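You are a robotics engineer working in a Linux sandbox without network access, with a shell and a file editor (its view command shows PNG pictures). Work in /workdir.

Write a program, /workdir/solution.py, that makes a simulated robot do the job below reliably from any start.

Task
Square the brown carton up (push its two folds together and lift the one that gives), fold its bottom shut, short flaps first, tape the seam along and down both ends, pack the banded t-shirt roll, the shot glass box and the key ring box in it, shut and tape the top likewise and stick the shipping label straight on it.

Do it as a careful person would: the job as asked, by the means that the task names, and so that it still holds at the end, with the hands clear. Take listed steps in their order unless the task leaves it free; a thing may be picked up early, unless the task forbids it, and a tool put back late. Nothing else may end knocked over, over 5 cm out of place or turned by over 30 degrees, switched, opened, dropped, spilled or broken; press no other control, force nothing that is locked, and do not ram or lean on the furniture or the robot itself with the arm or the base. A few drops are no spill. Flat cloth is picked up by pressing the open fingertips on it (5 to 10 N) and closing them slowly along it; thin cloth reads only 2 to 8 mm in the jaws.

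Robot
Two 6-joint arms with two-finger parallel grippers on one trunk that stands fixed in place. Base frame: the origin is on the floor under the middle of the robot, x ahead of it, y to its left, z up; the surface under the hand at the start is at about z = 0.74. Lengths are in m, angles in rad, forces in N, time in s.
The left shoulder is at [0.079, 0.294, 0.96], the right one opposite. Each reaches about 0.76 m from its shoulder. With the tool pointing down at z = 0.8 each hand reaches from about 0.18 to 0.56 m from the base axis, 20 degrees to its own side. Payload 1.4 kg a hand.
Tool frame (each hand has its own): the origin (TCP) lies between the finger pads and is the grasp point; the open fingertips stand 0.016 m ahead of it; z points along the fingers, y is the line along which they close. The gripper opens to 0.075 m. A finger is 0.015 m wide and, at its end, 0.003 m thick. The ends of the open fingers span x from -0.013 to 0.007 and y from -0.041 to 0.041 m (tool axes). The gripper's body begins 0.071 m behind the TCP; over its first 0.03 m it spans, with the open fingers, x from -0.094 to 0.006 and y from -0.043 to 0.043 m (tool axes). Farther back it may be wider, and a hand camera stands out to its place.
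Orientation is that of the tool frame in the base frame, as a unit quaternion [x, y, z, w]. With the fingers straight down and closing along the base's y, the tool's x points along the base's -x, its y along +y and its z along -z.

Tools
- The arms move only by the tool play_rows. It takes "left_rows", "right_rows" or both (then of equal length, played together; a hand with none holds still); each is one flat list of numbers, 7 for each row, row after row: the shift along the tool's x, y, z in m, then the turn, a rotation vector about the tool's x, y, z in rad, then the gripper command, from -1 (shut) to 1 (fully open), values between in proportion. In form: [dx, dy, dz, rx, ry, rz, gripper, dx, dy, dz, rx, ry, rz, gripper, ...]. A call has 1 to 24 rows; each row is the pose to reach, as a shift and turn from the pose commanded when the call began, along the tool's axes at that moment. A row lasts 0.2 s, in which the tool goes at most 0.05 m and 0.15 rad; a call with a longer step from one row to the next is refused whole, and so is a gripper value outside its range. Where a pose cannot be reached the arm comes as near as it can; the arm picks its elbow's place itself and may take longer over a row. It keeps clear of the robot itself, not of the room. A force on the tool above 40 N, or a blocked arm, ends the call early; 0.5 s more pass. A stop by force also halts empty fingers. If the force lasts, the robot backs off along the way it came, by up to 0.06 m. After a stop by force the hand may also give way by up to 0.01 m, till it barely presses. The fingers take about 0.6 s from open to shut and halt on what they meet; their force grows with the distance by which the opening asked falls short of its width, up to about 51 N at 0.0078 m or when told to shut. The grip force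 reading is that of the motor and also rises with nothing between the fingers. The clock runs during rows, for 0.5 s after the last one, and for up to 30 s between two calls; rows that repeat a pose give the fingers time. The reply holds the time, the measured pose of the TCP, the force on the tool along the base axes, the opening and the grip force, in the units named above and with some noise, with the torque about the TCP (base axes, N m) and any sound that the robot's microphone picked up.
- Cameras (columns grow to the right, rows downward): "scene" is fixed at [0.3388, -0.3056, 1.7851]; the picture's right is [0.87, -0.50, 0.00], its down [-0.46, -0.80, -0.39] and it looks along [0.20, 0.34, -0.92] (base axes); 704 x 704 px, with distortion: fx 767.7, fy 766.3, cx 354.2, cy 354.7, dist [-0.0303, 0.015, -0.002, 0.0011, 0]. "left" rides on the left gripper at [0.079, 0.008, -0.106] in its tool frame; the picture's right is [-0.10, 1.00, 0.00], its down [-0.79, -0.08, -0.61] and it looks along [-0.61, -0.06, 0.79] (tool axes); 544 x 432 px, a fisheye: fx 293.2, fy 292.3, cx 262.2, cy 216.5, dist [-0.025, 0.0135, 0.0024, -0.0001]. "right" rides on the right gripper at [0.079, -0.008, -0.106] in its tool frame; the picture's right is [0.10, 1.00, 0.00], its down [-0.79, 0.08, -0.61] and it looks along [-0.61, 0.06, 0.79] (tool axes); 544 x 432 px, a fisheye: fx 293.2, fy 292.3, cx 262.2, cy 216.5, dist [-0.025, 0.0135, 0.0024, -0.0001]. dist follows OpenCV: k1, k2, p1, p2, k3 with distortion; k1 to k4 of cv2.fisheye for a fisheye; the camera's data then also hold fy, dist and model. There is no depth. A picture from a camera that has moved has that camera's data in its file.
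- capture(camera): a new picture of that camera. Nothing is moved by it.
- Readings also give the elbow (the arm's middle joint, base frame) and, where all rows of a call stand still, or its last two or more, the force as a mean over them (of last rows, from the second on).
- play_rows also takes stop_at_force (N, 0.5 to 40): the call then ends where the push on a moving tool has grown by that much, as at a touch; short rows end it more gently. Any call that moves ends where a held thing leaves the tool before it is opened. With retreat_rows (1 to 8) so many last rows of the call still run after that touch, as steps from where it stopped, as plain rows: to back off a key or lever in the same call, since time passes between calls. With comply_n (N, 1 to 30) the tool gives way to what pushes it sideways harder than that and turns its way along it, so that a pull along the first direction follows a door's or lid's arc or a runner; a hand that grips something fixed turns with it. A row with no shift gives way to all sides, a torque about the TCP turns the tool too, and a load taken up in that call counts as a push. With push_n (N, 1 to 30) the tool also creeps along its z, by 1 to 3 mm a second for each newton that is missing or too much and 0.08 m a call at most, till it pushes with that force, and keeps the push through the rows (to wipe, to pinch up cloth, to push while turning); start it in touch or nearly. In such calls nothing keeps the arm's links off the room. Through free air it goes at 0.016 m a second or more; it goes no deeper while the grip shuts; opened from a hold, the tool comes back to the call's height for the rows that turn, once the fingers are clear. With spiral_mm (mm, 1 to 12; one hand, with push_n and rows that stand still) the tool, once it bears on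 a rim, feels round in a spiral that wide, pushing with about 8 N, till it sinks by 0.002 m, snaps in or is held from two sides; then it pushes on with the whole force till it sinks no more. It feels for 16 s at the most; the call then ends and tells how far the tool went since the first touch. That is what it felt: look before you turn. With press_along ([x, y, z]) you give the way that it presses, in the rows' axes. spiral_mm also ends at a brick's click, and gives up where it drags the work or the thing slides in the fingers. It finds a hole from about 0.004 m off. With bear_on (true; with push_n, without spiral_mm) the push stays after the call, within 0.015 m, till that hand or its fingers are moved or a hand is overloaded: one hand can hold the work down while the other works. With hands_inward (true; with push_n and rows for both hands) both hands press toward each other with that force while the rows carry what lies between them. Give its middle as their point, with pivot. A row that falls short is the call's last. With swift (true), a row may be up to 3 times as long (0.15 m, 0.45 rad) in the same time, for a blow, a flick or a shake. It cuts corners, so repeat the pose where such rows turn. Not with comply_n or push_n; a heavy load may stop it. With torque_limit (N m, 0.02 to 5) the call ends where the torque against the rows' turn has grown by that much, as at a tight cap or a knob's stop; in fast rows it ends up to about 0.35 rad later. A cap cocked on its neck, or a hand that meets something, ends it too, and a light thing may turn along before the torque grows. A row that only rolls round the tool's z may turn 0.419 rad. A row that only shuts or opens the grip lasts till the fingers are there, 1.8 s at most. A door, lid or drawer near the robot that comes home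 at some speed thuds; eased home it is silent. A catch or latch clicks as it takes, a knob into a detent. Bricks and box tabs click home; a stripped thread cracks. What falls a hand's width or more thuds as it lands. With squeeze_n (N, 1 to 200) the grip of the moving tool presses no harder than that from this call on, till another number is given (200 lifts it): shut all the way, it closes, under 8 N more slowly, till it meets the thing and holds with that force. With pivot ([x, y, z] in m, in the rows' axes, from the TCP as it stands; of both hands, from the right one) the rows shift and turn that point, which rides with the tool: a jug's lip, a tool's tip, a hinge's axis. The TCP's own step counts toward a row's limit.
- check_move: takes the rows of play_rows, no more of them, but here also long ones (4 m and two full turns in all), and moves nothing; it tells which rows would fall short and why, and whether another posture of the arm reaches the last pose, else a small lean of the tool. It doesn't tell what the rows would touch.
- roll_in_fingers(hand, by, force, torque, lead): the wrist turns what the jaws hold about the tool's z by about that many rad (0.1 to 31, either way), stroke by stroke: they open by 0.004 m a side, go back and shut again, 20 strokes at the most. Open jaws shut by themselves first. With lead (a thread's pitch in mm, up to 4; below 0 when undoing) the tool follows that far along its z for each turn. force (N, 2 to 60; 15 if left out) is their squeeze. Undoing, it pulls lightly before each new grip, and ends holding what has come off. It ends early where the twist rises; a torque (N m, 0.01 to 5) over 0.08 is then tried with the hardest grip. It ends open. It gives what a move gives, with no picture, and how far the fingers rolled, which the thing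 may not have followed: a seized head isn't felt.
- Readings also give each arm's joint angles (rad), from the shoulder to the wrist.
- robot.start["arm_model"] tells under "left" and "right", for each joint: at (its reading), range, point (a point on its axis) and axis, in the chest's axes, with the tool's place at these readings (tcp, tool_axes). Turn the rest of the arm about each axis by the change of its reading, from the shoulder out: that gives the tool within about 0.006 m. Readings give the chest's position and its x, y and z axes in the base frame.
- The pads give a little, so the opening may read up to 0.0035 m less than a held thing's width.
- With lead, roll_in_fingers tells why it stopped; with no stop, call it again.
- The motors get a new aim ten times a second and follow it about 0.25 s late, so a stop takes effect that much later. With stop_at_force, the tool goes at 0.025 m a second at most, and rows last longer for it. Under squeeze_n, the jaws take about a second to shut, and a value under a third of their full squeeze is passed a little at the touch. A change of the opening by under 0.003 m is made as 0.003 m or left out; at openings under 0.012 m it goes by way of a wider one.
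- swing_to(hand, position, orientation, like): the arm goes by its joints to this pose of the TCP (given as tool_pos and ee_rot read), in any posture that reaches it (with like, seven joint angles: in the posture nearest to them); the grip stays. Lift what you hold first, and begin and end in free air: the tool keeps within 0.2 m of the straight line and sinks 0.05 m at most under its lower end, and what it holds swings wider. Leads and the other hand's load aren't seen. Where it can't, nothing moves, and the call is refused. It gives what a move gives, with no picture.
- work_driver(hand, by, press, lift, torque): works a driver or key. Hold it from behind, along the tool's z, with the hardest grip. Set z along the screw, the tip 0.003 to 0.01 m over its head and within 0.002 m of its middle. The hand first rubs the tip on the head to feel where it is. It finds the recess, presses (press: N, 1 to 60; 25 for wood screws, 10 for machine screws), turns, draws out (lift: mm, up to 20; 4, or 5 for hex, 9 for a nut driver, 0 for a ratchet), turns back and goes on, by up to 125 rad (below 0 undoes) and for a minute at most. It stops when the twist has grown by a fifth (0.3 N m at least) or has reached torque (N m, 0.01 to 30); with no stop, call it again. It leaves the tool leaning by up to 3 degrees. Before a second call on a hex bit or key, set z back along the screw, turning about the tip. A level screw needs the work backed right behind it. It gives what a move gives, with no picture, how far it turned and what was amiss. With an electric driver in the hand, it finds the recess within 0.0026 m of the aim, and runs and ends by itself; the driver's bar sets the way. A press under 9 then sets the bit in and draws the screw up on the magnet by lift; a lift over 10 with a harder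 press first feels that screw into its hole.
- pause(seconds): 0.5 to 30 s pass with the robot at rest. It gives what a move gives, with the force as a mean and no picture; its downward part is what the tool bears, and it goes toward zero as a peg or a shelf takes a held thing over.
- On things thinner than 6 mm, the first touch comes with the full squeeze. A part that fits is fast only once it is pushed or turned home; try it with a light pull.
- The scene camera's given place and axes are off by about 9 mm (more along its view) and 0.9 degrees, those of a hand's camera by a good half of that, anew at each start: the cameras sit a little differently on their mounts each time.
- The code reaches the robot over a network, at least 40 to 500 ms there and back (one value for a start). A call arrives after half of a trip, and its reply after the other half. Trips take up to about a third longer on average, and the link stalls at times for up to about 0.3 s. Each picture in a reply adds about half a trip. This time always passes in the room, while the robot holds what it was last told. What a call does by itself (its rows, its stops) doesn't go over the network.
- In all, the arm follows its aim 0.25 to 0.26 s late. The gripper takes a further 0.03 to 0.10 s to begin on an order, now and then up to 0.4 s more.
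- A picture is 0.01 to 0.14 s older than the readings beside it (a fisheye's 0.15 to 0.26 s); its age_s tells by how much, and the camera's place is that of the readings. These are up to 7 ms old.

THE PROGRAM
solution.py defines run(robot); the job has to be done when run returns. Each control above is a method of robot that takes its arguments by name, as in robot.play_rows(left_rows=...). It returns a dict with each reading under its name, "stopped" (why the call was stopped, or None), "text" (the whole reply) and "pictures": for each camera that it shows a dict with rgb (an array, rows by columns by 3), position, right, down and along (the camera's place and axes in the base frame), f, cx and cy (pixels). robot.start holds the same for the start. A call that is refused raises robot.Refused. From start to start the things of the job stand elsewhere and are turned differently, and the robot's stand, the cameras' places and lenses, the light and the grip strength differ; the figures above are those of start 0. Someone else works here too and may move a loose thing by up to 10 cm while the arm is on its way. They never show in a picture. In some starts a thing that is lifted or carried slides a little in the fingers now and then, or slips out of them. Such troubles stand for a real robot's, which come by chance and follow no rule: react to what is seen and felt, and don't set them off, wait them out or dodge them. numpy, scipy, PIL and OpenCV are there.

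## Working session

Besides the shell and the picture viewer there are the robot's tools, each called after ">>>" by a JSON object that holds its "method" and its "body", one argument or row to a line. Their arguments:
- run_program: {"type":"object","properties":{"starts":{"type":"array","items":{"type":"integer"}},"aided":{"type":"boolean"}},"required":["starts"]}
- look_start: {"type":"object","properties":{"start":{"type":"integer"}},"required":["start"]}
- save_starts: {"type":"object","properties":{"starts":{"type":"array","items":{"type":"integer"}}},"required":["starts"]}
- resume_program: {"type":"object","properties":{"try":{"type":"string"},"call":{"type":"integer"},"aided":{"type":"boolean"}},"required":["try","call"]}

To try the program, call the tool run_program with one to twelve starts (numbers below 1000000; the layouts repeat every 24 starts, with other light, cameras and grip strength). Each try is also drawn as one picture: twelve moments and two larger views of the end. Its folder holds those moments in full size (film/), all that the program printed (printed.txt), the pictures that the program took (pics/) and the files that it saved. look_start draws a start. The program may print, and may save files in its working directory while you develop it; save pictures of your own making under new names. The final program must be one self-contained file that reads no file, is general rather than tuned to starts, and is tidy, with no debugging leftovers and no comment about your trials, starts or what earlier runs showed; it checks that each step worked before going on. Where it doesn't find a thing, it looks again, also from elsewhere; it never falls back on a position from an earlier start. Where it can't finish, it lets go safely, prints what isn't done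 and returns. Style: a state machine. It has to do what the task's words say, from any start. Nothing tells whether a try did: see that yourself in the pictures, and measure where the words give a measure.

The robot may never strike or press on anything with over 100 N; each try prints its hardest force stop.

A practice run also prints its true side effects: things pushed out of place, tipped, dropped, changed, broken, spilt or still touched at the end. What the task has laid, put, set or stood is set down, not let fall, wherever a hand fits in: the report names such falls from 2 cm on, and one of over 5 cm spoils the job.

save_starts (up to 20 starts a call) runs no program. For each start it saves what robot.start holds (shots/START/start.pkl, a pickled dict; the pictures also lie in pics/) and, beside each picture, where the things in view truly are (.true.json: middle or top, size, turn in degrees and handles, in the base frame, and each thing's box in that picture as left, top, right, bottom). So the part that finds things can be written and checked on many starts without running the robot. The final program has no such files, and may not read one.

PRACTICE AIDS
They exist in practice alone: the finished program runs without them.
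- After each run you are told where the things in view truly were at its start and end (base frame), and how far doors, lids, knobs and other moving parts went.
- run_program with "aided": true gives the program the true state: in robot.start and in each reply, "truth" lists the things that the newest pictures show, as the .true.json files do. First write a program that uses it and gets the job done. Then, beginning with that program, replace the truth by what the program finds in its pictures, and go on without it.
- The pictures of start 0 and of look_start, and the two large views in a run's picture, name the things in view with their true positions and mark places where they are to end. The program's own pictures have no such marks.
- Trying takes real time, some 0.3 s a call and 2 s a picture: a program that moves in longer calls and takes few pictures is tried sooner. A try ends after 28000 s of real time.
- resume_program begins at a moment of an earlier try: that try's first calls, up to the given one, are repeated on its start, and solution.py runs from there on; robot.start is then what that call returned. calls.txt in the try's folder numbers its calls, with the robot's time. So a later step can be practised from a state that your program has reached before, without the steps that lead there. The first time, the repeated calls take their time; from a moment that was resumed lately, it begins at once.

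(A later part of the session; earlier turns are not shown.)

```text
truly, at the start (base frame, m): banded t-shirt roll middle [0.332, 0.227, 0.76], turned -179.0 degrees; brown carton inside top [0.459, 0.026, 0.818], turned -90.0 degrees; shot glass box middle [0.433, -0.299, 0.762], turned -111.0 degrees; key ring box middle [0.256, -0.221, 0.753], turned -169.0 degrees; shipping label middle [0.619, -0.3, 0.815], turned -80.0 degrees; brown carton back bottom flap middle [0.414, -0.124, 0.751], turned to 0.0 degrees (shut 90.0, open 0.0); brown carton left bottom flap middle [0.419, 0.056, 0.748], turned to 0.0 degrees (shut 90.0, open 0.0); brown carton front bottom flap middle [0.415, 0.026, 0.742], turned to 0.0 degrees (shut 90.0, open 0.0); brown carton back wall middle [0.502, -0.124, 0.751], turned to 178.0 degrees (shut 90.0, open 0.0); silicone wrap middle [0.422, -0.415, 0.772], turned -90.0 degrees; brown carton left wall middle [0.504, 0.056, 0.748], turned to 2.0 degrees (shut 90.0, open 0.0); silicone wrap middle [0.505, -0.415, 0.772], turned -90.0 degrees; brown carton back top flap middle [0.591, -0.125, 0.751], turned to 0.0 degrees (shut 90.0, open 0.0); silicone wrap middle [0.422, -0.498, 0.772], turned -90.0 degrees; brown carton left top flap middle [0.589, 0.055, 0.748], turned to 0.0 degrees (shut 90.0, open 0.0); label feeder middle [0.645, -0.295, 0.777], turned -80.0 degrees
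truly, at the end (base frame, m): brown carton middle [0.384, 0.076, 0.792], turned 28.0 degrees; shipping label middle [0.41, 0.027, 0.845], turned -61.0 degrees; folded printed t-shirt middle [0.338, 0.466, 0.792], turned -90.0 degrees; folded printed t-shirt middle [0.344, 0.46, 0.771], turned -89.0 degrees; silicone wrap middle [0.422, -0.415, 0.772], turned -90.0 degrees; folded printed t-shirt middle [0.347, 0.464, 0.75], turned -91.0 degrees; silicone wrap middle [0.422, -0.498, 0.772], turned -90.0 degrees; silicone wrap middle [0.505, -0.415, 0.772], turned -90.0 degrees; silicone wrap middle [0.505, -0.498, 0.772], turned -90.0 degrees; brown carton left top flap middle [0.36, -0.023, 0.839], turned to 89.9 degrees (shut 90.0, open 0.0); brown carton left wall middle [0.327, -0.042, 0.792], turned to 89.6 degrees (shut 90.0, open 0.0); brown carton front top flap middle [0.402, 0.043, 0.843], turned to 90.2 degrees (shut 90.0, open 0.0); oven rack middle [0.482, -0.64, 0.799], turned -90.0 degrees; brown carton back top flap middle [0.44, -0.025, 0.843], turned to 90.0 degrees (shut 90.0, open 0.0); brown carton back wall middle [0.458, -0.059, 0.792], turned to 90.4 degrees (shut 90.0, open 0.0); label feeder middle [0.645, -0.295, 0.777], turned -80.0 degrees
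truly, parts that move: brown carton back bottom flap turns from 90 (shut) to 0 (open) degrees: 0 at the start, -9.8 to 90.3 on the way, 90 at the end; brown carton left bottom flap turns from 90 (shut) to 0 (open) degrees: 0 at the start, -3.3 to 94.7 on the way, 89.7 at the end; brown carton front bottom flap turns from 90 (shut) to 0 (open) degrees: 0 at the start, -8 to 90.3 on the way, 90 at the end; brown carton back wall turns from 90 (shut) to 0 (open) degrees: 178 at the start, 45 to 178 on the way, 90.4 at the end; brown carton left wall turns from 90 (shut) to 0 (open) degrees: 2 at the start, 2 to 135 on the way, 89.6 at the end; brown carton back top flap turns from 90 (shut) to 0 (open) degrees: 0 at the start, -2.7 to 90.3 on the way, 90 at the end; brown carton left top flap turns from 90 (shut) to 0 (open) degrees: 0 at the start, 0 to 90 on the way, 89.9 at the end; brown carton front top flap turns from 90 (shut) to 0 (open) degrees: 0 at the start, -0.9 to 90.3 on the way, 90.2 at the end

start 352: the program ran to its end; ended at 1298 s after 553 calls; force stops 0; side effects: none; picture: runs/134_start352/film.png
truly, at the start (base frame, m): banded t-shirt roll middle [0.351, 0.254, 0.76], turned -142.0 degrees; brown carton inside top [0.47, 0.09, 0.818], turned -86.0 degrees; shot glass box middle [0.503, -0.232, 0.762], turned -102.0 degrees; key ring box middle [0.281, -0.107, 0.753], turned -89.0 degrees; shipping label middle [0.648, -0.232, 0.815], turned -63.0 degrees; silicone wrap middle [0.422, -0.448, 0.772], turned -90.0 degrees; brown carton left bottom flap middle [0.427, 0.117, 0.748], turned to 0.0 degrees (shut 90.0, open 0.0); brown carton front bottom flap middle [0.426, 0.087, 0.742], turned to 0.0 degrees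 (shut 90.0, open 0.0); silicone wrap middle [0.422, -0.365, 0.772], turned -90.0 degrees; silicone wrap middle [0.505, -0.448, 0.772], turned -90.0 degrees; oven rack middle [0.482, -0.59, 0.799], turned -90.0 degrees; brown carton left wall middle [0.512, 0.123, 0.748], turned to 2.0 degrees (shut 90.0, open 0.0); white shot glass middle [0.417, -0.726, 0.78], turned -90.0 degrees; silicone wrap middle [0.505, -0.365, 0.772], turned -90.0 degrees; brown carton left top flap middle [0.597, 0.129, 0.748], turned to 0.0 degrees (shut 90.0, open 0.0); brown carton back bottom flap middle [0.436, -0.063, 0.751], turned to 0.0 degrees (shut 90.0, open 0.0)
truly, at the end (base frame, m): brown carton middle [0.378, 0.075, 0.792], turned 28.0 degrees; shipping label middle [0.407, 0.029, 0.845], turned -62.0 degrees; folded printed t-shirt middle [0.338, 0.516, 0.792], turned -90.0 degrees; silicone wrap middle [0.422, -0.365, 0.772], turned -90.0 degrees; folded printed t-shirt middle [0.344, 0.51, 0.771], turned -89.0 degrees; silicone wrap middle [0.422, -0.448, 0.772], turned -90.0 degrees; folded printed t-shirt middle [0.347, 0.514, 0.75], turned -91.0 degrees; silicone wrap middle [0.505, -0.365, 0.772], turned -90.0 degrees; silicone wrap middle [0.505, -0.448, 0.772], turned -90.0 degrees; oven rack middle [0.482, -0.59, 0.799], turned -90.0 degrees; brown carton front top flap middle [0.396, 0.041, 0.843], turned to 90.2 degrees (shut 90.0, open 0.0); brown carton left top flap middle [0.354, -0.025, 0.839], turned to 89.9 degrees (shut 90.0, open 0.0); brown carton left wall middle [0.32, -0.043, 0.792], turned to 89.5 degrees (shut 90.0, open 0.0); brown carton back top flap middle [0.433, -0.027, 0.843], turned to 90.1 degrees (shut 90.0, open 0.0); brown carton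 back wall middle [0.451, -0.06, 0.792], turned to 90.5 degrees (shut 90.0, open 0.0); white shot glass middle [0.417, -0.726, 0.78], turned -90.0 degrees
truly, parts that move: brown carton left bottom flap turns from 90 (shut) to 0 (open) degrees: 0 at the start, -2.6 to 100.3 on the way, 89.7 at the end; brown carton front bottom flap turns from 90 (shut) to 0 (open) degrees: 0 at the start, -7.3 to 90.3 on the way, 90 at the end; brown carton left wall turns from 90 (shut) to 0 (open) degrees: 2 at the start, 2 to 135 on the way, 89.5 at the end; brown carton left top flap turns from 90 (shut) to 0 (open) degrees: 0 at the start, 0 to 94.3 on the way, 89.9 at the end; brown carton back bottom flap turns from 90 (shut) to 0 (open) degrees: 0 at the start, -9.6 to 90.3 on the way, 90 at the end; brown carton right bottom flap turns from 90 (shut) to 0 (open) degrees: -0 at the start, -0 to 95 on the way, 89.7 at the end; brown carton back wall turns from 90 (shut) to 0 (open) degrees: 178 at the start, 45 to 178 on the way, 90.5 at the end; brown carton back top flap turns from 90 (shut) to 0 (open) degrees: 0 at the start, -2 to 90.3 on the way, 90.1 at the end

start 353: the program ran to its end; ended at 1381 s after 520 calls; force stops 0; side effects: none; picture: runs/134_start353/film.png
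truly, at the start (base frame, m): banded t-shirt roll middle [0.424, 0.263, 0.76], turned 152.0 degrees; brown carton inside top [0.435, 0.057, 0.818], turned -132.0 degrees; shot glass box middle [0.54, -0.283, 0.762], turned -83.0 degrees; key ring box middle [0.415, -0.288, 0.753], turned 166.0 degrees; shipping label middle [0.656, -0.201, 0.815], turned -120.0 degrees; brown carton back bottom flap middle [0.303, -0.025, 0.751], turned to 0.0 degrees (shut 90.0, open 0.0); brown carton front bottom flap middle [0.402, 0.086, 0.742], turned to 0.0 degrees (shut 90.0, open 0.0); silicone wrap middle [0.472, -0.498, 0.772], turned -90.0 degrees; brown carton left bottom flap middle [0.425, 0.106, 0.748], turned to 0.0 degrees (shut 90.0, open 0.0); brown carton right bottom flap middle [0.285, -0.051, 0.744], turned to -0.0 degrees (shut 90.0, open 0.0); silicone wrap middle [0.472, -0.415, 0.772], turned -90.0 degrees; brown carton back wall middle [0.369, -0.085, 0.751], turned to 178.0 degrees (shut 90.0, open 0.0); brown carton left wall middle [0.489, 0.05, 0.748], turned to 2.0 degrees (shut 90.0, open 0.0); brown carton right wall middle [0.349, -0.107, 0.744], turned to 2.0 degrees (shut 90.0, open 0.0); silicone wrap middle [0.555, -0.498, 0.772], turned -90.0 degrees; silicone wrap middle [0.555, -0.415, 0.772], turned -90.0 degrees
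truly, at the end (base frame, m): brown carton middle [0.385, 0.074, 0.792], turned 28.0 degrees; shipping label middle [0.411, 0.027, 0.846], turned -61.0 degrees; folded printed t-shirt middle [0.388, 0.466, 0.792], turned -90.0 degrees; folded printed t-shirt middle [0.394, 0.46, 0.771], turned -89.0 degrees; folded printed t-shirt middle [0.397, 0.464, 0.75], turned -91.0 degrees; silicone wrap middle [0.472, -0.415, 0.772], turned -90.0 degrees; silicone wrap middle [0.472, -0.498, 0.772], turned -90.0 degrees; silicone wrap middle [0.555, -0.415, 0.772], turned -90.0 degrees; silicone wrap middle [0.555, -0.498, 0.772], turned -90.0 degrees; brown carton front top flap middle [0.403, 0.04, 0.843], turned to 90.2 degrees (shut 90.0, open 0.0); brown carton left top flap middle [0.36, -0.025, 0.839], turned to 89.9 degrees (shut 90.0, open 0.0); brown carton left wall middle [0.326, -0.043, 0.792], turned to 89.6 degrees (shut 90.0, open 0.0); brown carton back top flap middle [0.439, -0.028, 0.843], turned to 90.1 degrees (shut 90.0, open 0.0); brown carton right top flap middle [0.482, 0.038, 0.839], turned to 89.9 degrees (shut 90.0, open 0.0); brown carton back wall middle [0.457, -0.062, 0.792], turned to 90.4 degrees (shut 90.0, open 0.0); oven rack middle [0.532, -0.64, 0.799], turned -90.0 degrees
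truly, parts that move: brown carton back bottom flap turns from 90 (shut) to 0 (open) degrees: 0 at the start, -11.2 to 90.3 on the way, 90 at the end; brown carton front bottom flap turns from 90 (shut) to 0 (open) degrees: 0 at the start, -10.2 to 90.3 on the way, 90 at the end; brown carton left bottom flap turns from 90 (shut) to 0 (open) degrees: 0 at the start, -0.2 to 95.7 on the way, 89.7 at the end; brown carton right bottom flap turns from 90 (shut) to 0 (open) degrees: -0 at the start, -0.6 to 90 on the way, 89.7 at the end; brown carton back wall turns from 90 (shut) to 0 (open) degrees: 178 at the start, 45 to 178 on the way, 90.4 at the end; brown carton left wall turns from 90 (shut) to 0 (open) degrees: 2 at the start, 2 to 135 on the way, 89.6 at the end; brown carton right wall turns from 90 (shut) to 0 (open) degrees: 2 at the start, 2 to 135 on the way, 89.6 at the end; brown carton right top flap turns from 90 (shut) to 0 (open) degrees: -0 at the start, -1.6 to 94.6 on the way, 89.9 at the end

start 354: the program ran to its end; ended at 720 s after 346 calls; force stops 0; side effects: none; picture: runs/134_start354/film.png
truly, at the start (base frame, m): banded t-shirt roll middle [0.338, 0.311, 0.76], turned 33.0 degrees; brown carton inside top [0.448, 0.053, 0.818], turned 162.0 degrees; shot glass box middle [0.274, -0.146, 0.762], turned -15.0 degrees; key ring box middle [0.525, -0.222, 0.753], turned 140.0 degrees; shipping label middle [0.653, -0.15, 0.815], turned -78.0 degrees; brown carton back bottom flap middle [0.32, 0.143, 0.751], turned to 0.0 degrees (shut 90.0, open 0.0); silicone wrap middle [0.422, -0.398, 0.772], turned -90.0 degrees; white shot glass middle [0.417, -0.676, 0.78], turned -90.0 degrees; brown carton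 back wall middle [0.291, 0.058, 0.751], turned to 178.0 degrees (shut 90.0, open 0.0); brown carton front bottom flap middle [0.462, 0.095, 0.742], turned to 0.0 degrees (shut 90.0, open 0.0); oven rack middle [0.482, -0.54, 0.799], turned -90.0 degrees; brown carton left bottom flap middle [0.489, 0.082, 0.748], turned to 0.0 degrees (shut 90.0, open 0.0); silicone wrap middle [0.505, -0.398, 0.772], turned -90.0 degrees; brown carton left wall middle [0.462, 0.001, 0.748], turned to 2.0 degrees (shut 90.0, open 0.0); silicone wrap middle [0.422, -0.315, 0.772], turned -90.0 degrees; brown carton back top flap middle [0.263, -0.026, 0.751], turned to 0.0 degrees (shut 90.0, open 0.0)
truly, at the end (base frame, m): brown carton middle [0.384, 0.078, 0.866], turned -152.0 degrees; banded t-shirt roll middle [0.302, 0.32, 0.76], turned 0.0 degrees; brown carton inside top [0.419, 0.01, 0.911], turned -152.0 degrees; shot glass box middle [0.281, -0.317, 0.762], turned 0.0 degrees; key ring box middle [0.285, -0.423, 0.753], turned 105.0 degrees; shipping label middle [0.653, -0.15, 0.815], turned -78.0 degrees; brown carton right bottom flap middle [0.359, -0.022, 0.913], turned to 90.0 degrees (shut 90.0, open 0.0); brown carton back bottom flap middle [0.437, -0.025, 0.917], turned to 90.3 degrees (shut 90.0, open 0.0); brown carton front bottom flap middle [0.402, 0.044, 0.917], turned to 90.3 degrees (shut 90.0, open 0.0); brown carton right wall middle [0.325, -0.04, 0.866], turned to 89.7 degrees (shut 90.0, open 0.0); brown carton back wall middle [0.455, -0.059, 0.866], turned to 90.3 degrees (shut 90.0, open 0.0); brown carton left bottom flap middle [0.48, 0.042, 0.913], turned to 90.0 degrees (shut 90.0, open 0.0); brown carton left wall middle [0.514, 0.059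, 0.866], turned to 89.7 degrees (shut 90.0, open 0.0); brown carton right top flap middle [0.325, -0.04, 0.782], turned to -0.1 degrees (shut 90.0, open 0.0); brown carton back top flap middle [0.454, -0.058, 0.778], turned to 1.3 degrees (shut 90.0, open 0.0); folded printed t-shirt middle [0.338, 0.566, 0.792], turned -90.0 degrees
truly, parts that move: brown carton back bottom flap turns from 90 (shut) to 0 (open) degrees: 0 at the start, -8.9 to 90.3 on the way, 90.3 at the end; brown carton back wall turns from 90 (shut) to 0 (open) degrees: 178 at the start, 45 to 178 on the way, 90.3 at the end; brown carton front bottom flap turns from 90 (shut) to 0 (open) degrees: 0 at the start, -8.1 to 90.3 on the way, 90.3 at the end; brown carton left bottom flap turns from 90 (shut) to 0 (open) degrees: 0 at the start, -0.9 to 95.8 on the way, 90 at the end; brown carton left wall turns from 90 (shut) to 0 (open) degrees: 2 at the start, 2 to 135 on the way, 89.7 at the end; brown carton back top flap turns from 90 (shut) to 0 (open) degrees: 0 at the start, -2.2 to 2.4 on the way, 1.3 at the end; brown carton right bottom flap turns from 90 (shut) to 0 (open) degrees: -0 at the start, -1.3 to 93.8 on the way, 90 at the end; brown carton right wall turns from 90 (shut) to 0 (open) degrees: 2 at the start, 2 to 91.3 on the way, 89.7 at the end
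stow_gun: stopped in row 11 (left hand): the held thing left the tool; the commanded pose is now the measured one
stow_gun: the left hand cannot reach
stow_gun: the left hand cannot reach
stow_gun: the left hand cannot reach
stow_gun: the left hand cannot reach
Not done: fold and tape the bottom; pack the goods; fold and tape the top; put the tape gun back; stick the label on

start 355: the program ran to its end; ended at 1411 s after 539 calls; force stops 0; side effects: none; picture: runs/134_start355/film.png
truly, at the start (base frame, m): banded t-shirt roll middle [0.439, 0.286, 0.76], turned 1.0 degrees; brown carton inside top [0.314, 0.09, 0.818], turned -116.0 degrees; shot glass box middle [0.415, -0.228, 0.762], turned -164.0 degrees; key ring box middle [0.59, -0.007, 0.753], turned -12.0 degrees; shipping label middle [0.599, -0.257, 0.815], turned -106.0 degrees; silicone wrap middle [0.422, -0.448, 0.772], turned -90.0 degrees; brown carton left bottom flap middle [0.291, 0.134, 0.748], turned to 0.0 degrees (shut 90.0, open 0.0); brown carton left wall middle [0.367, 0.097, 0.748], turned to 2.0 degrees (shut 90.0, open 0.0); brown carton front bottom flap middle [0.274, 0.109, 0.742], turned to 0.0 degrees (shut 90.0, open 0.0); silicone wrap middle [0.422, -0.365, 0.772], turned -90.0 degrees; silicone wrap middle [0.505, -0.448, 0.772], turned -90.0 degrees; oven rack middle [0.482, -0.59, 0.799], turned -90.0 degrees; brown carton left top flap middle [0.443, 0.06, 0.748], turned to 0.0 degrees (shut 90.0, open 0.0); brown carton front top flap middle [0.433, 0.031, 0.742], turned to 0.0 degrees (shut 90.0, open 0.0); silicone wrap middle [0.505, -0.365, 0.772], turned -90.0 degrees; white shot glass middle [0.417, -0.726, 0.78], turned -90.0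 degrees
truly, at the end (base frame, m): brown carton middle [0.381, 0.07, 0.792], turned 29.0 degrees; shipping label middle [0.407, 0.02, 0.845], turned -61.0 degrees; folded printed t-shirt middle [0.338, 0.516, 0.792], turned -90.0 degrees; silicone wrap middle [0.422, -0.365, 0.772], turned -90.0 degrees; folded printed t-shirt middle [0.344, 0.51, 0.771], turned -89.0 degrees; silicone wrap middle [0.422, -0.448, 0.772], turned -90.0 degrees; folded printed t-shirt middle [0.347, 0.514, 0.75], turned -91.0 degrees; silicone wrap middle [0.505, -0.365, 0.772], turned -90.0 degrees; silicone wrap middle [0.505, -0.448, 0.772], turned -90.0 degrees; oven rack middle [0.482, -0.59, 0.799], turned -90.0 degrees; brown carton front top flap middle [0.4, 0.037, 0.843], turned to 90.2 degrees (shut 90.0, open 0.0); brown carton left top flap middle [0.358, -0.03, 0.839], turned to 89.9 degrees (shut 90.0, open 0.0); brown carton left wall middle [0.325, -0.049, 0.792], turned to 89.7 degrees (shut 90.0, open 0.0); brown carton back top flap middle [0.437, -0.031, 0.843], turned to 90.1 degrees (shut 90.0, open 0.0); brown carton back wall middle [0.456, -0.064, 0.792], turned to 90.3 degrees (shut 90.0, open 0.0); brown carton right top flap middle [0.479, 0.036, 0.839], turned to 89.9 degrees (shut 90.0, open 0.0)
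truly, parts that move: brown carton left bottom flap turns from 90 (shut) to 0 (open) degrees: 0 at the start, -1.9 to 95.3 on the way, 89.7 at the end; brown carton left wall turns from 90 (shut) to 0 (open) degrees: 2 at the start, 2 to 135 on the way, 89.7 at the end; brown carton front bottom flap turns from 90 (shut) to 0 (open) degrees: 0 at the start, -8.3 to 90.3 on the way, 90 at the end; brown carton left top flap turns from 90 (shut) to 0 (open) degrees: 0 at the start, 0 to 90 on the way, 89.9 at the end; brown carton front top flap turns from 90 (shut) to 0 (open) degrees: 0 at the start, -1.2 to 90.3 on the way, 90.2 at the end; brown carton back wall turns from 90 (shut) to 0 (open) degrees: 178 at the start, 45 to 178 on the way, 90.3 at the end; brown carton back top flap turns from 90 (shut) to 0 (open) degrees: 0 at the start, -2.9 to 90.3 on the way, 90.1 at the end; brown carton right wall turns from 90 (shut) to 0 (open) degrees: 2 at the start, 2 to 90.5 on the way, 89.7 at the end

start 358: the program ran to its end; ended at 1080 s after 539 calls; force stops 0; side effects: none; picture: runs/134_start358/film.png
truly, at the start (base frame, m): banded t-shirt roll middle [0.267, 0.275, 0.76], turned 89.0 degrees; brown carton inside top [0.472, 0.141, 0.818], turned -113.0 degrees; shot glass box middle [0.496, -0.223, 0.762], turned -95.0 degrees; key ring box middle [0.357, -0.139, 0.753], turned -72.0 degrees; shipping label middle [0.595, -0.177, 0.815], turned -110.0 degrees; silicone wrap middle [0.422, -0.398, 0.772], turned -90.0 degrees; brown carton back bottom flap middle [0.373, 0.02, 0.751], turned to 0.0 degrees (shut 90.0, open 0.0); brown carton front bottom flap middle [0.431, 0.158, 0.742], turned to 0.0 degrees (shut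 90.0, open 0.0); brown carton left bottom flap middle [0.446, 0.184, 0.748], turned to 0.0 degrees (shut 90.0, open 0.0); brown carton right bottom flap middle [0.365, -0.009, 0.744], turned to -0.0 degrees (shut 90.0, open 0.0); silicone wrap middle [0.422, -0.315, 0.772], turned -90.0 degrees; brown carton back wall middle [0.455, -0.015, 0.751], turned to 178.0 degrees (shut 90.0, open 0.0); silicone wrap middle [0.505, -0.398, 0.772], turned -90.0 degrees; oven rack middle [0.482, -0.54, 0.799], turned -90.0 degrees; brown carton left wall middle [0.525, 0.151, 0.748], turned to 2.0 degrees (shut 90.0, open 0.0); brown carton right wall middle [0.443, -0.043, 0.744], turned to 2.0 degrees (shut 90.0, open 0.0)
truly, at the end (base frame, m): brown carton middle [0.388, 0.079, 0.792], turned 28.0 degrees; shipping label middle [0.418, 0.031, 0.845], turned -62.0 degrees; silicone wrap middle [0.422, -0.398, 0.772], turned -90.0 degrees; silicone wrap middle [0.422, -0.315, 0.772], turned -90.0 degrees; folded printed t-shirt middle [0.338, 0.566, 0.792], turned -90.0 degrees; folded printed t-shirt middle [0.344, 0.56, 0.771], turned -89.0 degrees; folded printed t-shirt middle [0.347, 0.564, 0.75], turned -91.0 degrees; silicone wrap middle [0.505, -0.398, 0.772], turned -90.0 degrees; silicone wrap middle [0.505, -0.315, 0.772], turned -90.0 degrees; oven rack middle [0.482, -0.54, 0.799], turned -90.0 degrees; white shot glass middle [0.417, -0.676, 0.78], turned -90.0 degrees; brown carton front top flap middle [0.405, 0.045, 0.843], turned to 90.2 degrees (shut 90.0, open 0.0); brown carton left wall middle [0.33, -0.039, 0.792], turned to 89.6 degrees (shut 90.0, open 0.0); brown carton left top flap middle [0.363, -0.021, 0.839], turned to 89.9 degrees (shut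 90.0, open 0.0); red tape gun middle [0.604, 0.352, 0.769], turned -3.0 degrees; brown carton back top flap middle [0.443, -0.023, 0.843], turned to 90.1 degrees (shut 90.0, open 0.0)
truly, parts that move: brown carton back bottom flap turns from 90 (shut) to 0 (open) degrees: 0 at the start, -12.1 to 90.3 on the way, 90 at the end; brown carton front bottom flap turns from 90 (shut) to 0 (open) degrees: 0 at the start, -10.5 to 90.3 on the way, 90 at the end; brown carton left bottom flap turns from 90 (shut) to 0 (open) degrees: 0 at the start, -1.5 to 95.1 on the way, 89.7 at the end; brown carton right bottom flap turns from 90 (shut) to 0 (open) degrees: -0 at the start, -0 to 92.8 on the way, 89.7 at the end; brown carton back wall turns from 90 (shut) to 0 (open) degrees: 178 at the start, 45 to 178 on the way, 90.4 at the end; brown carton left wall turns from 90 (shut) to 0 (open) degrees: 2 at the start, 2 to 135 on the way, 89.6 at the end; brown carton right wall turns from 90 (shut) to 0 (open) degrees: 2 at the start, 2 to 135 on the way, 89.6 at the end; brown carton right top flap turns from 90 (shut) to 0 (open) degrees: -0 at the start, -1.1 to 96.1 on the way, 89.9 at the end

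start 361: the program ran to its end; ended at 1143 s after 576 calls; force stops 0; side effects: none; picture: runs/134_start361/film.png
truly, at the start (base frame, m): banded t-shirt roll middle [0.426, 0.372, 0.76], turned 81.0 degrees; brown carton inside top [0.511, 0.166, 0.818], turned -107.0 degrees; shot glass box middle [0.591, -0.168, 0.762], turned -99.0 degrees; key ring box middle [0.406, -0.133, 0.753], turned -25.0 degrees; shipping label middle [0.681, -0.152, 0.815], turned -90.0 degrees; brown carton front bottom flap middle [0.468, 0.179, 0.742], turned to 0.0 degrees (shut 90.0, open 0.0); brown carton left bottom flap middle [0.481, 0.207, 0.748], turned to 0.0 degrees (shut 90.0, open 0.0); brown carton back bottom flap middle [0.424, 0.036, 0.751], turned to 0.0 degrees (shut 90.0, open 0.0); silicone wrap middle [0.472, -0.348, 0.772], turned -90.0 degrees; brown carton right bottom flap middle [0.419, 0.006, 0.744], turned to -0.0 degrees (shut 90.0, open 0.0); brown carton left wall middle [0.562, 0.182, 0.748], turned to 2.0 degrees (shut 90.0, open 0.0); silicone wrap middle [0.472, -0.265, 0.772], turned -90.0 degrees; brown carton back wall middle [0.509, 0.01, 0.751], turned to 178.0 degrees (shut 90.0, open 0.0); white shot glass middle [0.467, -0.626, 0.78], turned -90.0 degrees; oven rack middle [0.532, -0.49, 0.799], turned -90.0 degrees; brown carton right wall middle [0.5, -0.019, 0.744], turned to 2.0 degrees (shut 90.0, open 0.0)
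truly, at the end (base frame, m): brown carton middle [0.388, 0.083, 0.792], turned 26.0 degrees; shipping label middle [0.416, 0.037, 0.845], turned -62.0 degrees; silicone wrap middle [0.472, -0.348, 0.772], turned -90.0 degrees; silicone wrap middle [0.472, -0.265, 0.772], turned -90.0 degrees; folded printed t-shirt middle [0.388, 0.616, 0.792], turned -90.0 degrees; folded printed t-shirt middle [0.394, 0.61, 0.771], turned -89.0 degrees; silicone wrap middle [0.555, -0.348, 0.772], turned -90.0 degrees; folded printed t-shirt middle [0.397, 0.615, 0.75], turned -91.0 degrees; oven rack middle [0.532, -0.49, 0.799], turned -90.0 degrees; white shot glass middle [0.467, -0.626, 0.78], turned -90.0 degrees; silicone wrap middle [0.555, -0.265, 0.772], turned -90.0 degrees; brown carton front top flap middle [0.405, 0.048, 0.843], turned to 90.2 degrees (shut 90.0, open 0.0); brown carton left top flap middle [0.361, -0.016, 0.839], turned to 89.9 degrees (shut 90.0, open 0.0); brown carton left wall middle [0.327, -0.034, 0.792], turned to 89.7 degrees (shut 90.0, open 0.0); brown carton right top flap middle [0.484, 0.044, 0.839], turned to 89.9 degrees (shut 90.0, open 0.0); brown carton back top flap middle [0.44, -0.021, 0.843], turned to 90.1 degrees (shut 90.0, open 0.0)
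truly, parts that move: brown carton front bottom flap turns from 90 (shut) to 0 (open) degrees: 0 at the start, -2.7 to 90.3 on the way, 90 at the end; brown carton left bottom flap turns from 90 (shut) to 0 (open) degrees: 0 at the start, 0 to 95.7 on the way, 89.7 at the end; brown carton back bottom flap turns from 90 (shut) to 0 (open) degrees: 0 at the start, -5.7 to 90.3 on the way, 90 at the end; brown carton right bottom flap turns from 90 (shut) to 0 (open) degrees: -0 at the start, -0.4 to 96.9 on the way, 89.7 at the end; brown carton left wall turns from 90 (shut) to 0 (open) degrees: 2 at the start, 2 to 135 on the way, 89.7 at the end; brown carton back wall turns from 90 (shut) to 0 (open) degrees: 178 at the start, 45 to 178 on the way, 90.3 at the end; brown carton right wall turns from 90 (shut) to 0 (open) degrees: 2 at the start, 2 to 135 on the way, 89.7 at the end; brown carton back top flap turns from 90 (shut) to 0 (open) degrees: 0 at the start, -1.8 to 90.3 on the way, 90.1 at the end
square_up: the carton has not stayed square

start 364: the program ran to its end; ended at 1130 s after 570 calls; force stops 0; side effects: none; picture: runs/134_start364/film.png
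truly, at the start (base frame, m): brown carton middle [0.483, 0.122, 0.742], turned -61.0 degrees; banded t-shirt roll middle [0.435, 0.366, 0.76], turned 175.0 degrees; brown carton inside top [0.444, 0.1, 0.818], turned -61.0 degrees; shot glass box middle [0.583, -0.215, 0.762], turned -84.0 degrees; key ring box middle [0.385, -0.162, 0.753], turned 72.0 degrees; shipping label middle [0.712, -0.179, 0.815], turned -84.0 degrees; brown carton left bottom flap middle [0.394, 0.106, 0.748], turned to 0.0 degrees (shut 90.0, open 0.0); brown carton left wall middle [0.468, 0.148, 0.748], turned to 2.0 degrees (shut 90.0, open 0.0); brown carton front bottom flap middle [0.406, 0.078, 0.742], turned to 0.0 degrees (shut 90.0, open 0.0); brown carton left top flap middle [0.542, 0.19, 0.748], turned to 0.0 degrees (shut 90.0, open 0.0); brown carton front top flap middle [0.561, 0.165, 0.742], turned to 0.0 degrees (shut 90.0, open 0.0); silicone wrap middle [0.472, -0.398, 0.772], turned -90.0 degrees; silicone wrap middle [0.472, -0.315, 0.772], turned -90.0 degrees; brown carton back bottom flap middle [0.479, -0.053, 0.751], turned to 0.0 degrees (shut 90.0, open 0.0); brown carton back wall middle [0.557, -0.009, 0.751], turned to 178.0 degrees (shut 90.0, open 0.0); silicone wrap middle [0.555, -0.398, 0.772], turned -90.0 degrees
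truly, at the end (base frame, m): brown carton middle [0.387, 0.076, 0.792], turned 27.0 degrees; shipping label middle [0.415, 0.028, 0.845], turned -62.0 degrees; silicone wrap middle [0.472, -0.398, 0.772], turned -90.0 degrees; folded printed t-shirt middle [0.388, 0.566, 0.792], turned -90.0 degrees; silicone wrap middle [0.472, -0.315, 0.772], turned -90.0 degrees; folded printed t-shirt middle [0.394, 0.56, 0.771], turned -89.0 degrees; folded printed t-shirt middle [0.397, 0.565, 0.75], turned -91.0 degrees; silicone wrap middle [0.555, -0.398, 0.772], turned -90.0 degrees; silicone wrap middle [0.555, -0.315, 0.772], turned -90.0 degrees; oven rack middle [0.532, -0.54, 0.799], turned -90.0 degrees; brown carton front top flap middle [0.404, 0.042, 0.843], turned to 90.2 degrees (shut 90.0, open 0.0); brown carton left top flap middle [0.361, -0.023, 0.839], turned to 89.9 degrees (shut 90.0, open 0.0); brown carton left wall middle [0.327, -0.041, 0.792], turned to 89.6 degrees (shut 90.0, open 0.0); white shot glass middle [0.467, -0.676, 0.78], turned -90.0 degrees; brown carton back top flap middle [0.44, -0.026, 0.843], turned to 90.1 degrees (shut 90.0, open 0.0); brown carton back wall middle [0.458, -0.06, 0.792], turned to 90.4 degrees (shut 90.0, open 0.0)
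truly, parts that move: brown carton left bottom flap turns from 90 (shut) to 0 (open) degrees: 0 at the start, -1.3 to 96.5 on the way, 89.7 at the end; brown carton left wall turns from 90 (shut) to 0 (open) degrees: 2 at the start, 2 to 135 on the way, 89.6 at the end; brown carton front bottom flap turns from 90 (shut) to 0 (open) degrees: 0 at the start, -7.6 to 90.3 on the way, 90 at the end; brown carton left top flap turns from 90 (shut) to 0 (open) degrees: 0 at the start, -0.3 to 92.2 on the way, 89.9 at the end; brown carton front top flap turns from 90 (shut) to 0 (open) degrees: 0 at the start, -0.9 to 90.3 on the way, 90.2 at the end; brown carton back bottom flap turns from 90 (shut) to 0 (open) degrees: 0 at the start, -7.5 to 90.3 on the way, 90 at the end; brown carton back wall turns from 90 (shut) to 0 (open) degrees: 178 at the start, 45 to 178 on the way, 90.4 at the end; brown carton right bottom flap turns from 90 (shut) to 0 (open) degrees: -0 at the start, -0 to 91.4 on the way, 89.7 at the end

start 366: the program ran to its end; ended at 1329 s after 573 calls; force stops 0; side effects: none; picture: runs/134_start366/film.png
truly, at the start (base frame, m): brown carton middle [0.447, 0.187, 0.742], turned -12.0 degrees; banded t-shirt roll middle [0.422, 0.402, 0.76], turned -89.0 degrees; brown carton inside top [0.438, 0.143, 0.818], turned -12.0 degrees; shot glass box middle [0.529, -0.165, 0.762], turned 92.0 degrees; key ring box middle [0.233, -0.015, 0.753], turned -16.0 degrees; shipping label middle [0.644, -0.138, 0.815], turned -82.0 degrees; silicone wrap middle [0.422, -0.348, 0.772], turned -90.0 degrees; brown carton left top flap middle [0.436, 0.276, 0.748], turned to 0.0 degrees (shut 90.0, open 0.0); silicone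 wrap middle [0.422, -0.265, 0.772], turned -90.0 degrees; brown carton left wall middle [0.418, 0.193, 0.748], turned to 2.0 degrees (shut 90.0, open 0.0); oven rack middle [0.482, -0.49, 0.799], turned -90.0 degrees; white shot glass middle [0.417, -0.626, 0.78], turned -90.0 degrees; silicone wrap middle [0.505, -0.348, 0.772], turned -90.0 degrees; brown carton front top flap middle [0.466, 0.274, 0.742], turned to 0.0 degrees (shut 90.0, open 0.0); brown carton left bottom flap middle [0.4, 0.11, 0.748], turned to 0.0 degrees (shut 90.0, open 0.0); silicone wrap middle [0.505, -0.265, 0.772], turned -90.0 degrees
truly, at the end (base frame, m): brown carton middle [0.383, 0.066, 0.792], turned 28.0 degrees; shipping label middle [0.41, 0.018, 0.846], turned -61.0 degrees; silicone wrap middle [0.422, -0.348, 0.772], turned -90.0 degrees; silicone wrap middle [0.422, -0.265, 0.772], turned -90.0 degrees; folded printed t-shirt middle [0.338, 0.616, 0.792], turned -90.0 degrees; folded printed t-shirt middle [0.344, 0.61, 0.771], turned -89.0 degrees; silicone wrap middle [0.505, -0.348, 0.772], turned -90.0 degrees; oven rack middle [0.482, -0.49, 0.799], turned -90.0 degrees; folded printed t-shirt middle [0.347, 0.614, 0.75], turned -91.0 degrees; silicone wrap middle [0.505, -0.265, 0.772], turned -90.0 degrees; white shot glass middle [0.417, -0.626, 0.78], turned -90.0 degrees; brown carton left wall middle [0.325, -0.052, 0.792], turned to 89.5 degrees (shut 90.0, open 0.0); brown carton left top flap middle [0.359, -0.034, 0.839], turned to 89.9 degrees (shut 90.0, open 0.0); brown carton front top flap middle [0.401, 0.032, 0.843], turned to 90.2 degrees (shut 90.0, open 0.0); brown carton back top flap middle [0.438, -0.036, 0.843], turned to 90.1 degrees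 (shut 90.0, open 0.0); brown carton back wall middle [0.456, -0.069, 0.792], turned to 90.5 degrees (shut 90.0, open 0.0)
truly, parts that move: brown carton left top flap turns from 90 (shut) to 0 (open) degrees: 0 at the start, 0 to 91.3 on the way, 89.9 at the end; brown carton left wall turns from 90 (shut) to 0 (open) degrees: 2 at the start, 2 to 135 on the way, 89.5 at the end; brown carton front top flap turns from 90 (shut) to 0 (open) degrees: 0 at the start, -1.1 to 90.3 on the way, 90.2 at the end; brown carton left bottom flap turns from 90 (shut) to 0 (open) degrees: 0 at the start, -1.3 to 98.4 on the way, 89.7 at the end; brown carton front bottom flap turns from 90 (shut) to 0 (open) degrees: 0 at the start, -8.1 to 90.3 on the way, 90 at the end; brown carton back bottom flap turns from 90 (shut) to 0 (open) degrees: 0 at the start, -7.3 to 90.3 on the way, 90 at the end; brown carton right bottom flap turns from 90 (shut) to 0 (open) degrees: -0 at the start, -0.1 to 90.5 on the way, 89.7 at the end; brown carton back wall turns from 90 (shut) to 0 (open) degrees: 178 at the start, 45 to 178 on the way, 90.5 at the end
```

```bash
cd /workdir; tail -42 runs/134_start354/log.txt | cut -c1-200; tail -32 runs/134_start354/moves.txt | cut -c1-170; grep -c drag runs/134_*/log.txt
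```

```text
  #278 scene find_held_shut c [0.42  0.009 0.865] yaw 27.7 up 1.00 shear 0 flaps [90. 90. 90. 90.] (0.0s)
held [-0.023  0.018] [-0.006 -0.004]
== tape #278 t=605
  #281 left still_there tape gun 0.9 [ 1.7 -0.7 -0.5]
  #286 gun_grip: roller off [ 0.2 -1.8 -9.3]
top -0.0035
  #289 gun_grip: roller off [-0.4 -1.7 -9.9]
   >> #290 heard: rip
roller [-114.177  -46.666] 1
   >> #291 heard: rip, rip, rip
  edge [28.762 12.714]
   >> #292 heard: rip
roller [-66.3    11.935] 5
  #295 gun_grip: roller off [-0.4 -1.3 -9.6]
   >> #296 heard: rip, rip
   >> #297 heard: rip, rip
roller [57.734 12.081] 9
  #300 gun_grip: roller off [-0.4 -1.8 -8.6]
   >> #301 heard: rip
   >> #304 heard: rip
far edge 0.225
   >> #308 heard: rip
   >> #310 heard: rip
roller [112.438 -44.766] 13
sounds Counter({'rip': 13})
   >> #312 heard: snap
== stow_gun #312 t=672
   >> #313 stopped in row 11 (left hand): the held thing left the tool; the commanded pose is now the measured one
** TROUBLE stow_gun #315 stopped in row 11 (left hand): the held thing left the tool; the commanded pose is now the measured one ['stow_gun:2173', 'set_down:1395', 'travel:1287']
== stow_gun #321 t=686
  #323 scene find_thing tape gun [0.804 0.284 0.769] yaw 173.9 (1.2s)
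** TROUBLE stow_gun #323 the left hand cannot reach ['stow_gun:2175', 'move_gun:1955', 'pick_up:1378']
== stow_gun #329 t=699
  #330 scene find_thing tape gun [0.804 0.284 0.769] yaw 174.0 (0.5s)
** TROUBLE stow_gun #330 the left hand cannot reach ['stow_gun:2175', 'move_gun:1955', 'pick_up:1378']
== stow_gun #336 t=708
  #337 scene find_thing tape gun [0.804 0.284 0.769] yaw 174.0 (0.5s)
** TROUBLE stow_gun #337 the left hand cannot reach ['stow_gun:2175', 'move_gun:1955', 'pick_up:1378']
== stow_gun #341 t=714
  #342 scene find_thing tape gun [0.804 0.284 0.769] yaw 174.0 (0.5s)
** TROUBLE stow_gun #342 the left hand cannot reach ['stow_gun:2175', 'move_gun:1955', 'pick_up:1378']
== END stow_gun #346 t=720
#309 tape 2163 l 3 at [ 627  112 1055] F [ 9  2 -7] q [ 0.05  0.7   0.    1.37 -0.51  0.52  0.85] gap 0.0219 miss 11 STRAIN [ 21 -39   2  44 -86 136] 56
#310 tape 2163 l 7 at [ 625  113 1021] F [ 4  1 -2] q [ 0.05  0.73  0.    1.45 -0.63  0.52  0.84] gap 0.0219 miss 3 STRAIN [ 21  -9   6  35 -83 121] 44
#311 tape 2163 l 13 at [ 611  109 1137] F [-10   0  -8] q [ 0.07  0.53  0.    1.27 -0.24  0.56  0.54] gap 0.0219 miss 8 STRAIN [  5 -27 -30 -40  -3  26] 53
#312 tape 2167 r 7 at [372 -25 974] F [ 0 -1 -2] q [ 0.65  0.19  0.    1.69  0.7   1.23 -0.49] gap 0.0697 miss 2
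#313 stow_gun 2173 l 21 at [614 234 919] F [ 0 -2  0] q [ 0.05  0.56  0.    1.48  0.33  1.15 -0.87] gap 0.0 miss 187 STRAIN [ -19   44  155  461  465 -966] 176
#316 stow_gun None l 1 at [637 233 958] F [6 0 0] q [ 0.06  0.53  0.    1.45  0.25  1.16 -0.89] gap 0.0 miss 25
#317 stow_gun None l 5 at [627 234 942] F [-1  0  0] q [ 0.05  0.54  0.    1.46  0.29  1.16 -0.88] gap 0.02 miss 6
#318 stow_gun None l 5 at [600 253 983] F [-2 -2 -3] q [ 0.01  0.42  0.    1.48  0.42  1.13 -0.91] gap 0.02 miss 4
#319 stow_gun None r 1 at [373 -25 974] F [0 0 0] q [ 0.65  0.19  0.    1.69  0.7   1.23 -0.49] gap 0.0697 miss 1
#320 stow_gun None r 5 at [373 -25 974] F [0 0 0] q [ 0.65  0.19  0.    1.69  0.7   1.23 -0.49] gap 0.0697 miss 1
#321 stow_gun None r 4 at [ 365  -49 1022] F [3 3 2] q [ 0.61  0.12  0.    1.57  0.9   1.22 -0.52] gap 0.0697 miss 4
#322 stow_gun 2175 l 12 at [ 316  301 1001] F [1 0 1] q [-0.01 -0.22  0.    1.92  1.09  1.57  0.04] gap 0.02 miss 2
#324 stow_gun None l 1 at [ 316  301 1001] F [1 0 0] q [-0.01 -0.22  0.    1.92  1.09  1.57  0.04] gap 0.02 miss 0
#325 stow_gun None l 5 at [ 316  301 1001] F [0 0 0] q [-0.01 -0.22  0.    1.92  1.09  1.57  0.04] gap 0.02 miss 0
#326 stow_gun None l 4 at [ 302  302 1058] F [ 1  0 -2] q [-0.01 -0.23  0.    1.69  1.32  1.57  0.03] gap 0.02 miss 2
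#327 stow_gun None r 1 at [ 365  -49 1022] F [0 0 0] q [ 0.61  0.12  0.    1.57  0.9   1.22 -0.52] gap 0.0697 miss 1
#328 stow_gun None r 5 at [ 365  -49 1022] F [0 0 1] q [ 0.61  0.12  0.    1.57  0.9   1.22 -0.52] gap 0.0697 miss 1
#329 stow_gun None r 4 at [ 357  -73 1071] F [-4 -1 -5] q [ 0.56  0.1   0.    1.4   1.13  1.2  -0.57] gap 0.0697 miss 4
#331 stow_gun None l 1 at [ 302  302 1058] F [1 0 2] q [-0.01 -0.23  0.    1.69  1.32  1.57  0.03] gap 0.02 miss 0
#332 stow_gun None l 5 at [ 302  302 1058] F [ 1 -1  1] q [-0.01 -0.23  0.    1.69  1.32  1.57  0.03] gap 0.02 miss 0
#333 stow_gun None l 3 at [ 301  302 1097] F [-1  0 -2] q [-0.01 -0.18  0.    1.48  1.48  1.57  0.03] gap 0.02 miss 2
#334 stow_gun None r 1 at [ 357  -73 1071] F [-1  0  0] q [ 0.56  0.1   0.    1.4   1.13  1.19 -0.57] gap 0.0697 miss 0
#335 stow_gun None r 5 at [ 357  -73 1071] F [0 1 0] q [ 0.56  0.1   0.    1.4   1.13  1.2  -0.57] gap 0.0697 miss 0
#336 stow_gun None r 4 at [ 347  -96 1123] F [-6 -4 -7] q [ 0.52  0.11  0.    1.15  1.38  1.17 -0.62] gap 0.0697 miss 2
#338 stow_gun None l 1 at [ 301  301 1097] F [0 0 1] q [-0.01 -0.18  0.    1.48  1.48  1.57  0.04] gap 0.02 miss 0
#339 stow_gun None l 5 at [ 301  301 1097] F [0 0 1] q [-0.01 -0.18  0.    1.48  1.48  1.57  0.04] gap 0.02 miss 0
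#340 stow_gun None r 1 at [ 348  -97 1123] F [0 0 0] q [ 0.52  0.11  0.    1.15  1.38  1.17 -0.61] gap 0.0697 miss 1
#341 stow_gun None r 5 at [ 348  -97 1123] F [ 0  1 -1] q [ 0.52  0.11  0.    1.15  1.38  1.17 -0.61] gap 0.0697 miss 1
#343 stow_gun None l 1 at [ 301  301 1097] F [0 1 1] q [-0.01 -0.18  0.    1.48  1.48  1.57  0.04] gap 0.02 miss 0
#344 stow_gun None l 5 at [ 301  301 1097] F [0 0 1] q [-0.01 -0.18  0.    1.48  1.48  1.57  0.04] gap 0.02 miss 0
#345 stow_gun None r 1 at [ 348  -97 1123] F [0 0 0] q [ 0.52  0.11  0.    1.15  1.38  1.17 -0.61] gap 0.0697 miss 0
#346 stow_gun None r 5 at [ 348  -97 1123] F [ 0 -1  1] q [ 0.52  0.11  0.    1.15  1.38  1.17 -0.61] gap 0.0697 miss 0
runs/134_start348/log.txt:2
runs/134_start349/log.txt:0
runs/134_start350/log.txt:1
runs/134_start351/log.txt:0
runs/134_start352/log.txt:0
runs/134_start353/log.txt:0
runs/134_start354/log.txt:0
runs/134_start355/log.txt:0
runs/134_start358/log.txt:2
runs/134_start361/log.txt:2
runs/134_start364/log.txt:1
runs/134_start366/log.txt:1
```

View /workdir/runs/134_start354/film.png

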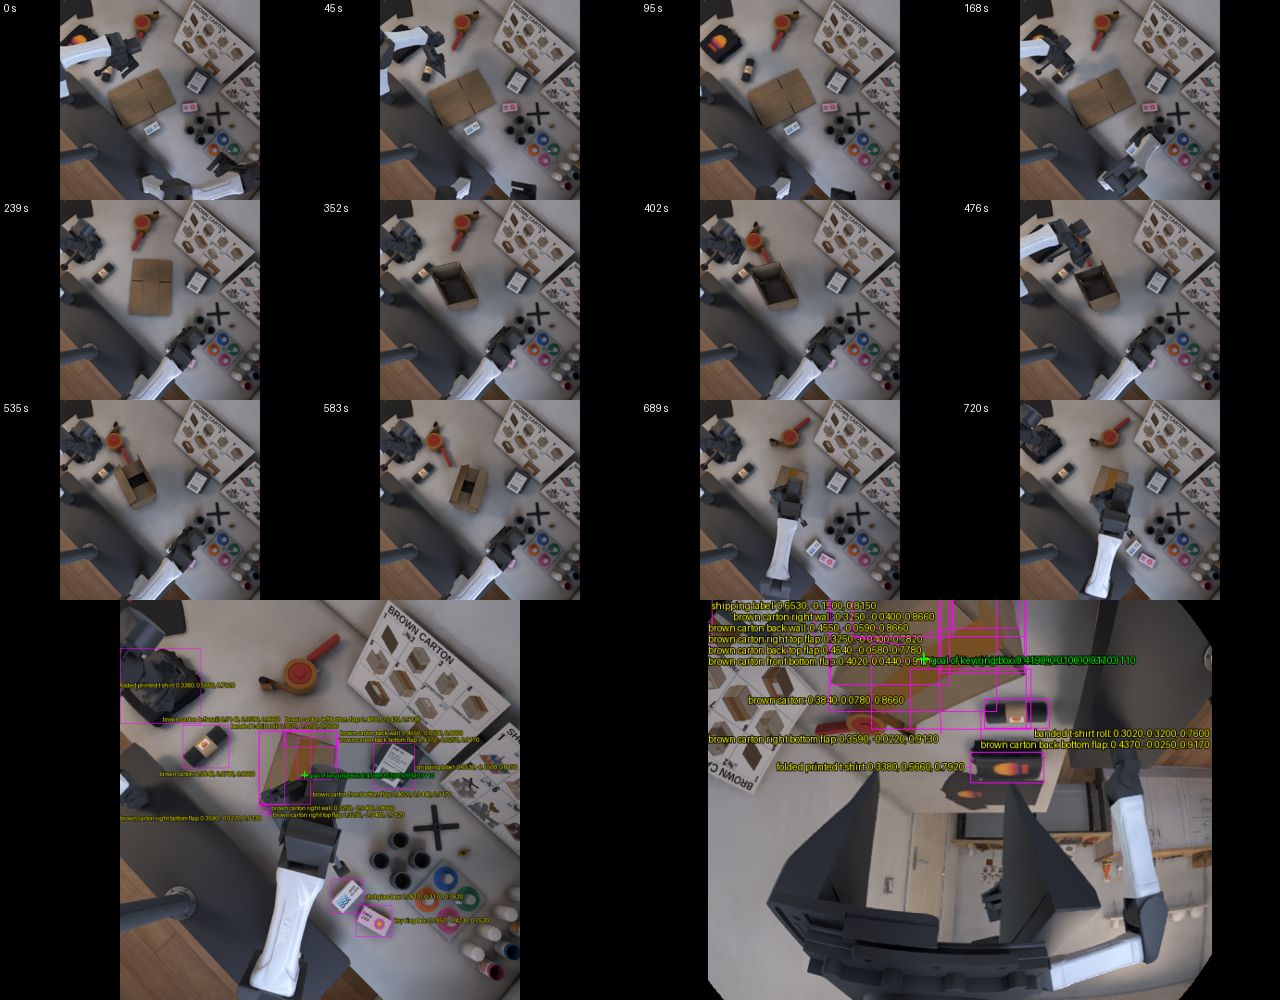

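```bash
cd /workdir; grep -H "TROUBLE.*\(left the tool\|slipped out\)" runs/1[0-3]*_start*/log.txt | sed 's/stopped in //; s/: the held thing left the tool; the commanded pose is now the measured one//; s/runs\///; s/\/log.txt:\*\* TROUBLE//' | cut -c1-170 | grep -v "^131"; ls runs | awk -F_ '$1>=100' | wc -l; sed -n '/^def find_gun/,/^def /p;/^def find_thing/,/^def /p' src/5_eyes.py
```

```text
103_start5 pack #342 row 3 (left hand) ['pack:2059', 'pick_up:1297', 'move:403']
107_start218 fetch_gun #153 row 1 (left hand) ['fetch_gun:1856', 'move_gun:1851', 'set_down:1318']
107_start218 fetch_gun #179 row 3 (left hand) ['fetch_gun:1856', 'move_gun:1850', 'pick_up:1311']
107_start220 tape #274 row 1 (left hand) ['tape:2030', 'travel:1228', 'travel:434']
107_start220 tape #304 row 3 (left hand) ['tape:2028', 'pick_up:1311', 'move:404']
107_start5 park #91 row 3 (right hand) ['park:1665', 'pick_up:1311', 'move:404']
112_start102 park #81 row 3 (right hand) ['park:1685', 'pick_up:1328', 'move:404']
113_start104 park #73 row 3 (right hand) ['park:1691', 'pick_up:1334', 'move:404']
113_start111 latch #211 row 13 (right hand) ['latch:2021', '<genexpr>:2021', 'find_carton:1310']
116_start117 park #77 row 1 (right hand) ['park:1704', 'set_down:1351', 'travel:1255']
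116_start117 park #93 row 3 (right hand) ['park:1701', 'pick_up:1344', 'move:413']
119_start303 park #88 row 3 (right hand) ['park:1709', 'pick_up:1346', 'move:413']
119_start309 park #88 row 3 (right hand) ['park:1709', 'pick_up:1346', 'move:413']
127_start313 park #76 row 12 (left hand) ['park:1720', 'put_aside:1711', 'set_down:1354']
127_start313 park #120 row 3 (right hand) ['park:1720', 'put_aside:1708', 'pick_up:1347']
127_start317 pack #327 row 5 (left hand) ['pack:2191', 'travel:1258', 'travel:445']
129_start328 tape #293 row 7 (left hand) ['tape:2129', 'set_down:1368', 'travel:1272']
129_start334 fetch_gun #158 row 3 (left hand) ['fetch_gun:1922', 'move_gun:1916', 'pick_up:1361']
130_start338 pack #346 row 3 (right hand) ['pack:2206', 'pick_up:1361', 'move:414']
134_start354 stow_gun #315 row 11 (left hand) ['stow_gun:2173', 'set_down:1395', 'travel:1287']
144
def find_thing(view, name, was=None):
    """The pose of a loose thing: near where it was, if that is given, or else anywhere on the table."""
    for area in [(was[:2, 3] - 0.15, was[:2, 3] + 0.15), ()] if was is not None else [()]:
        spot, likeness = LOOKS[name].find(view, *area)
        if likeness > LIKE_ENOUGH.get(name, 0.74):
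            return matched_pose(view, name, spot)
    return None


def still_there(view, name, place):
```

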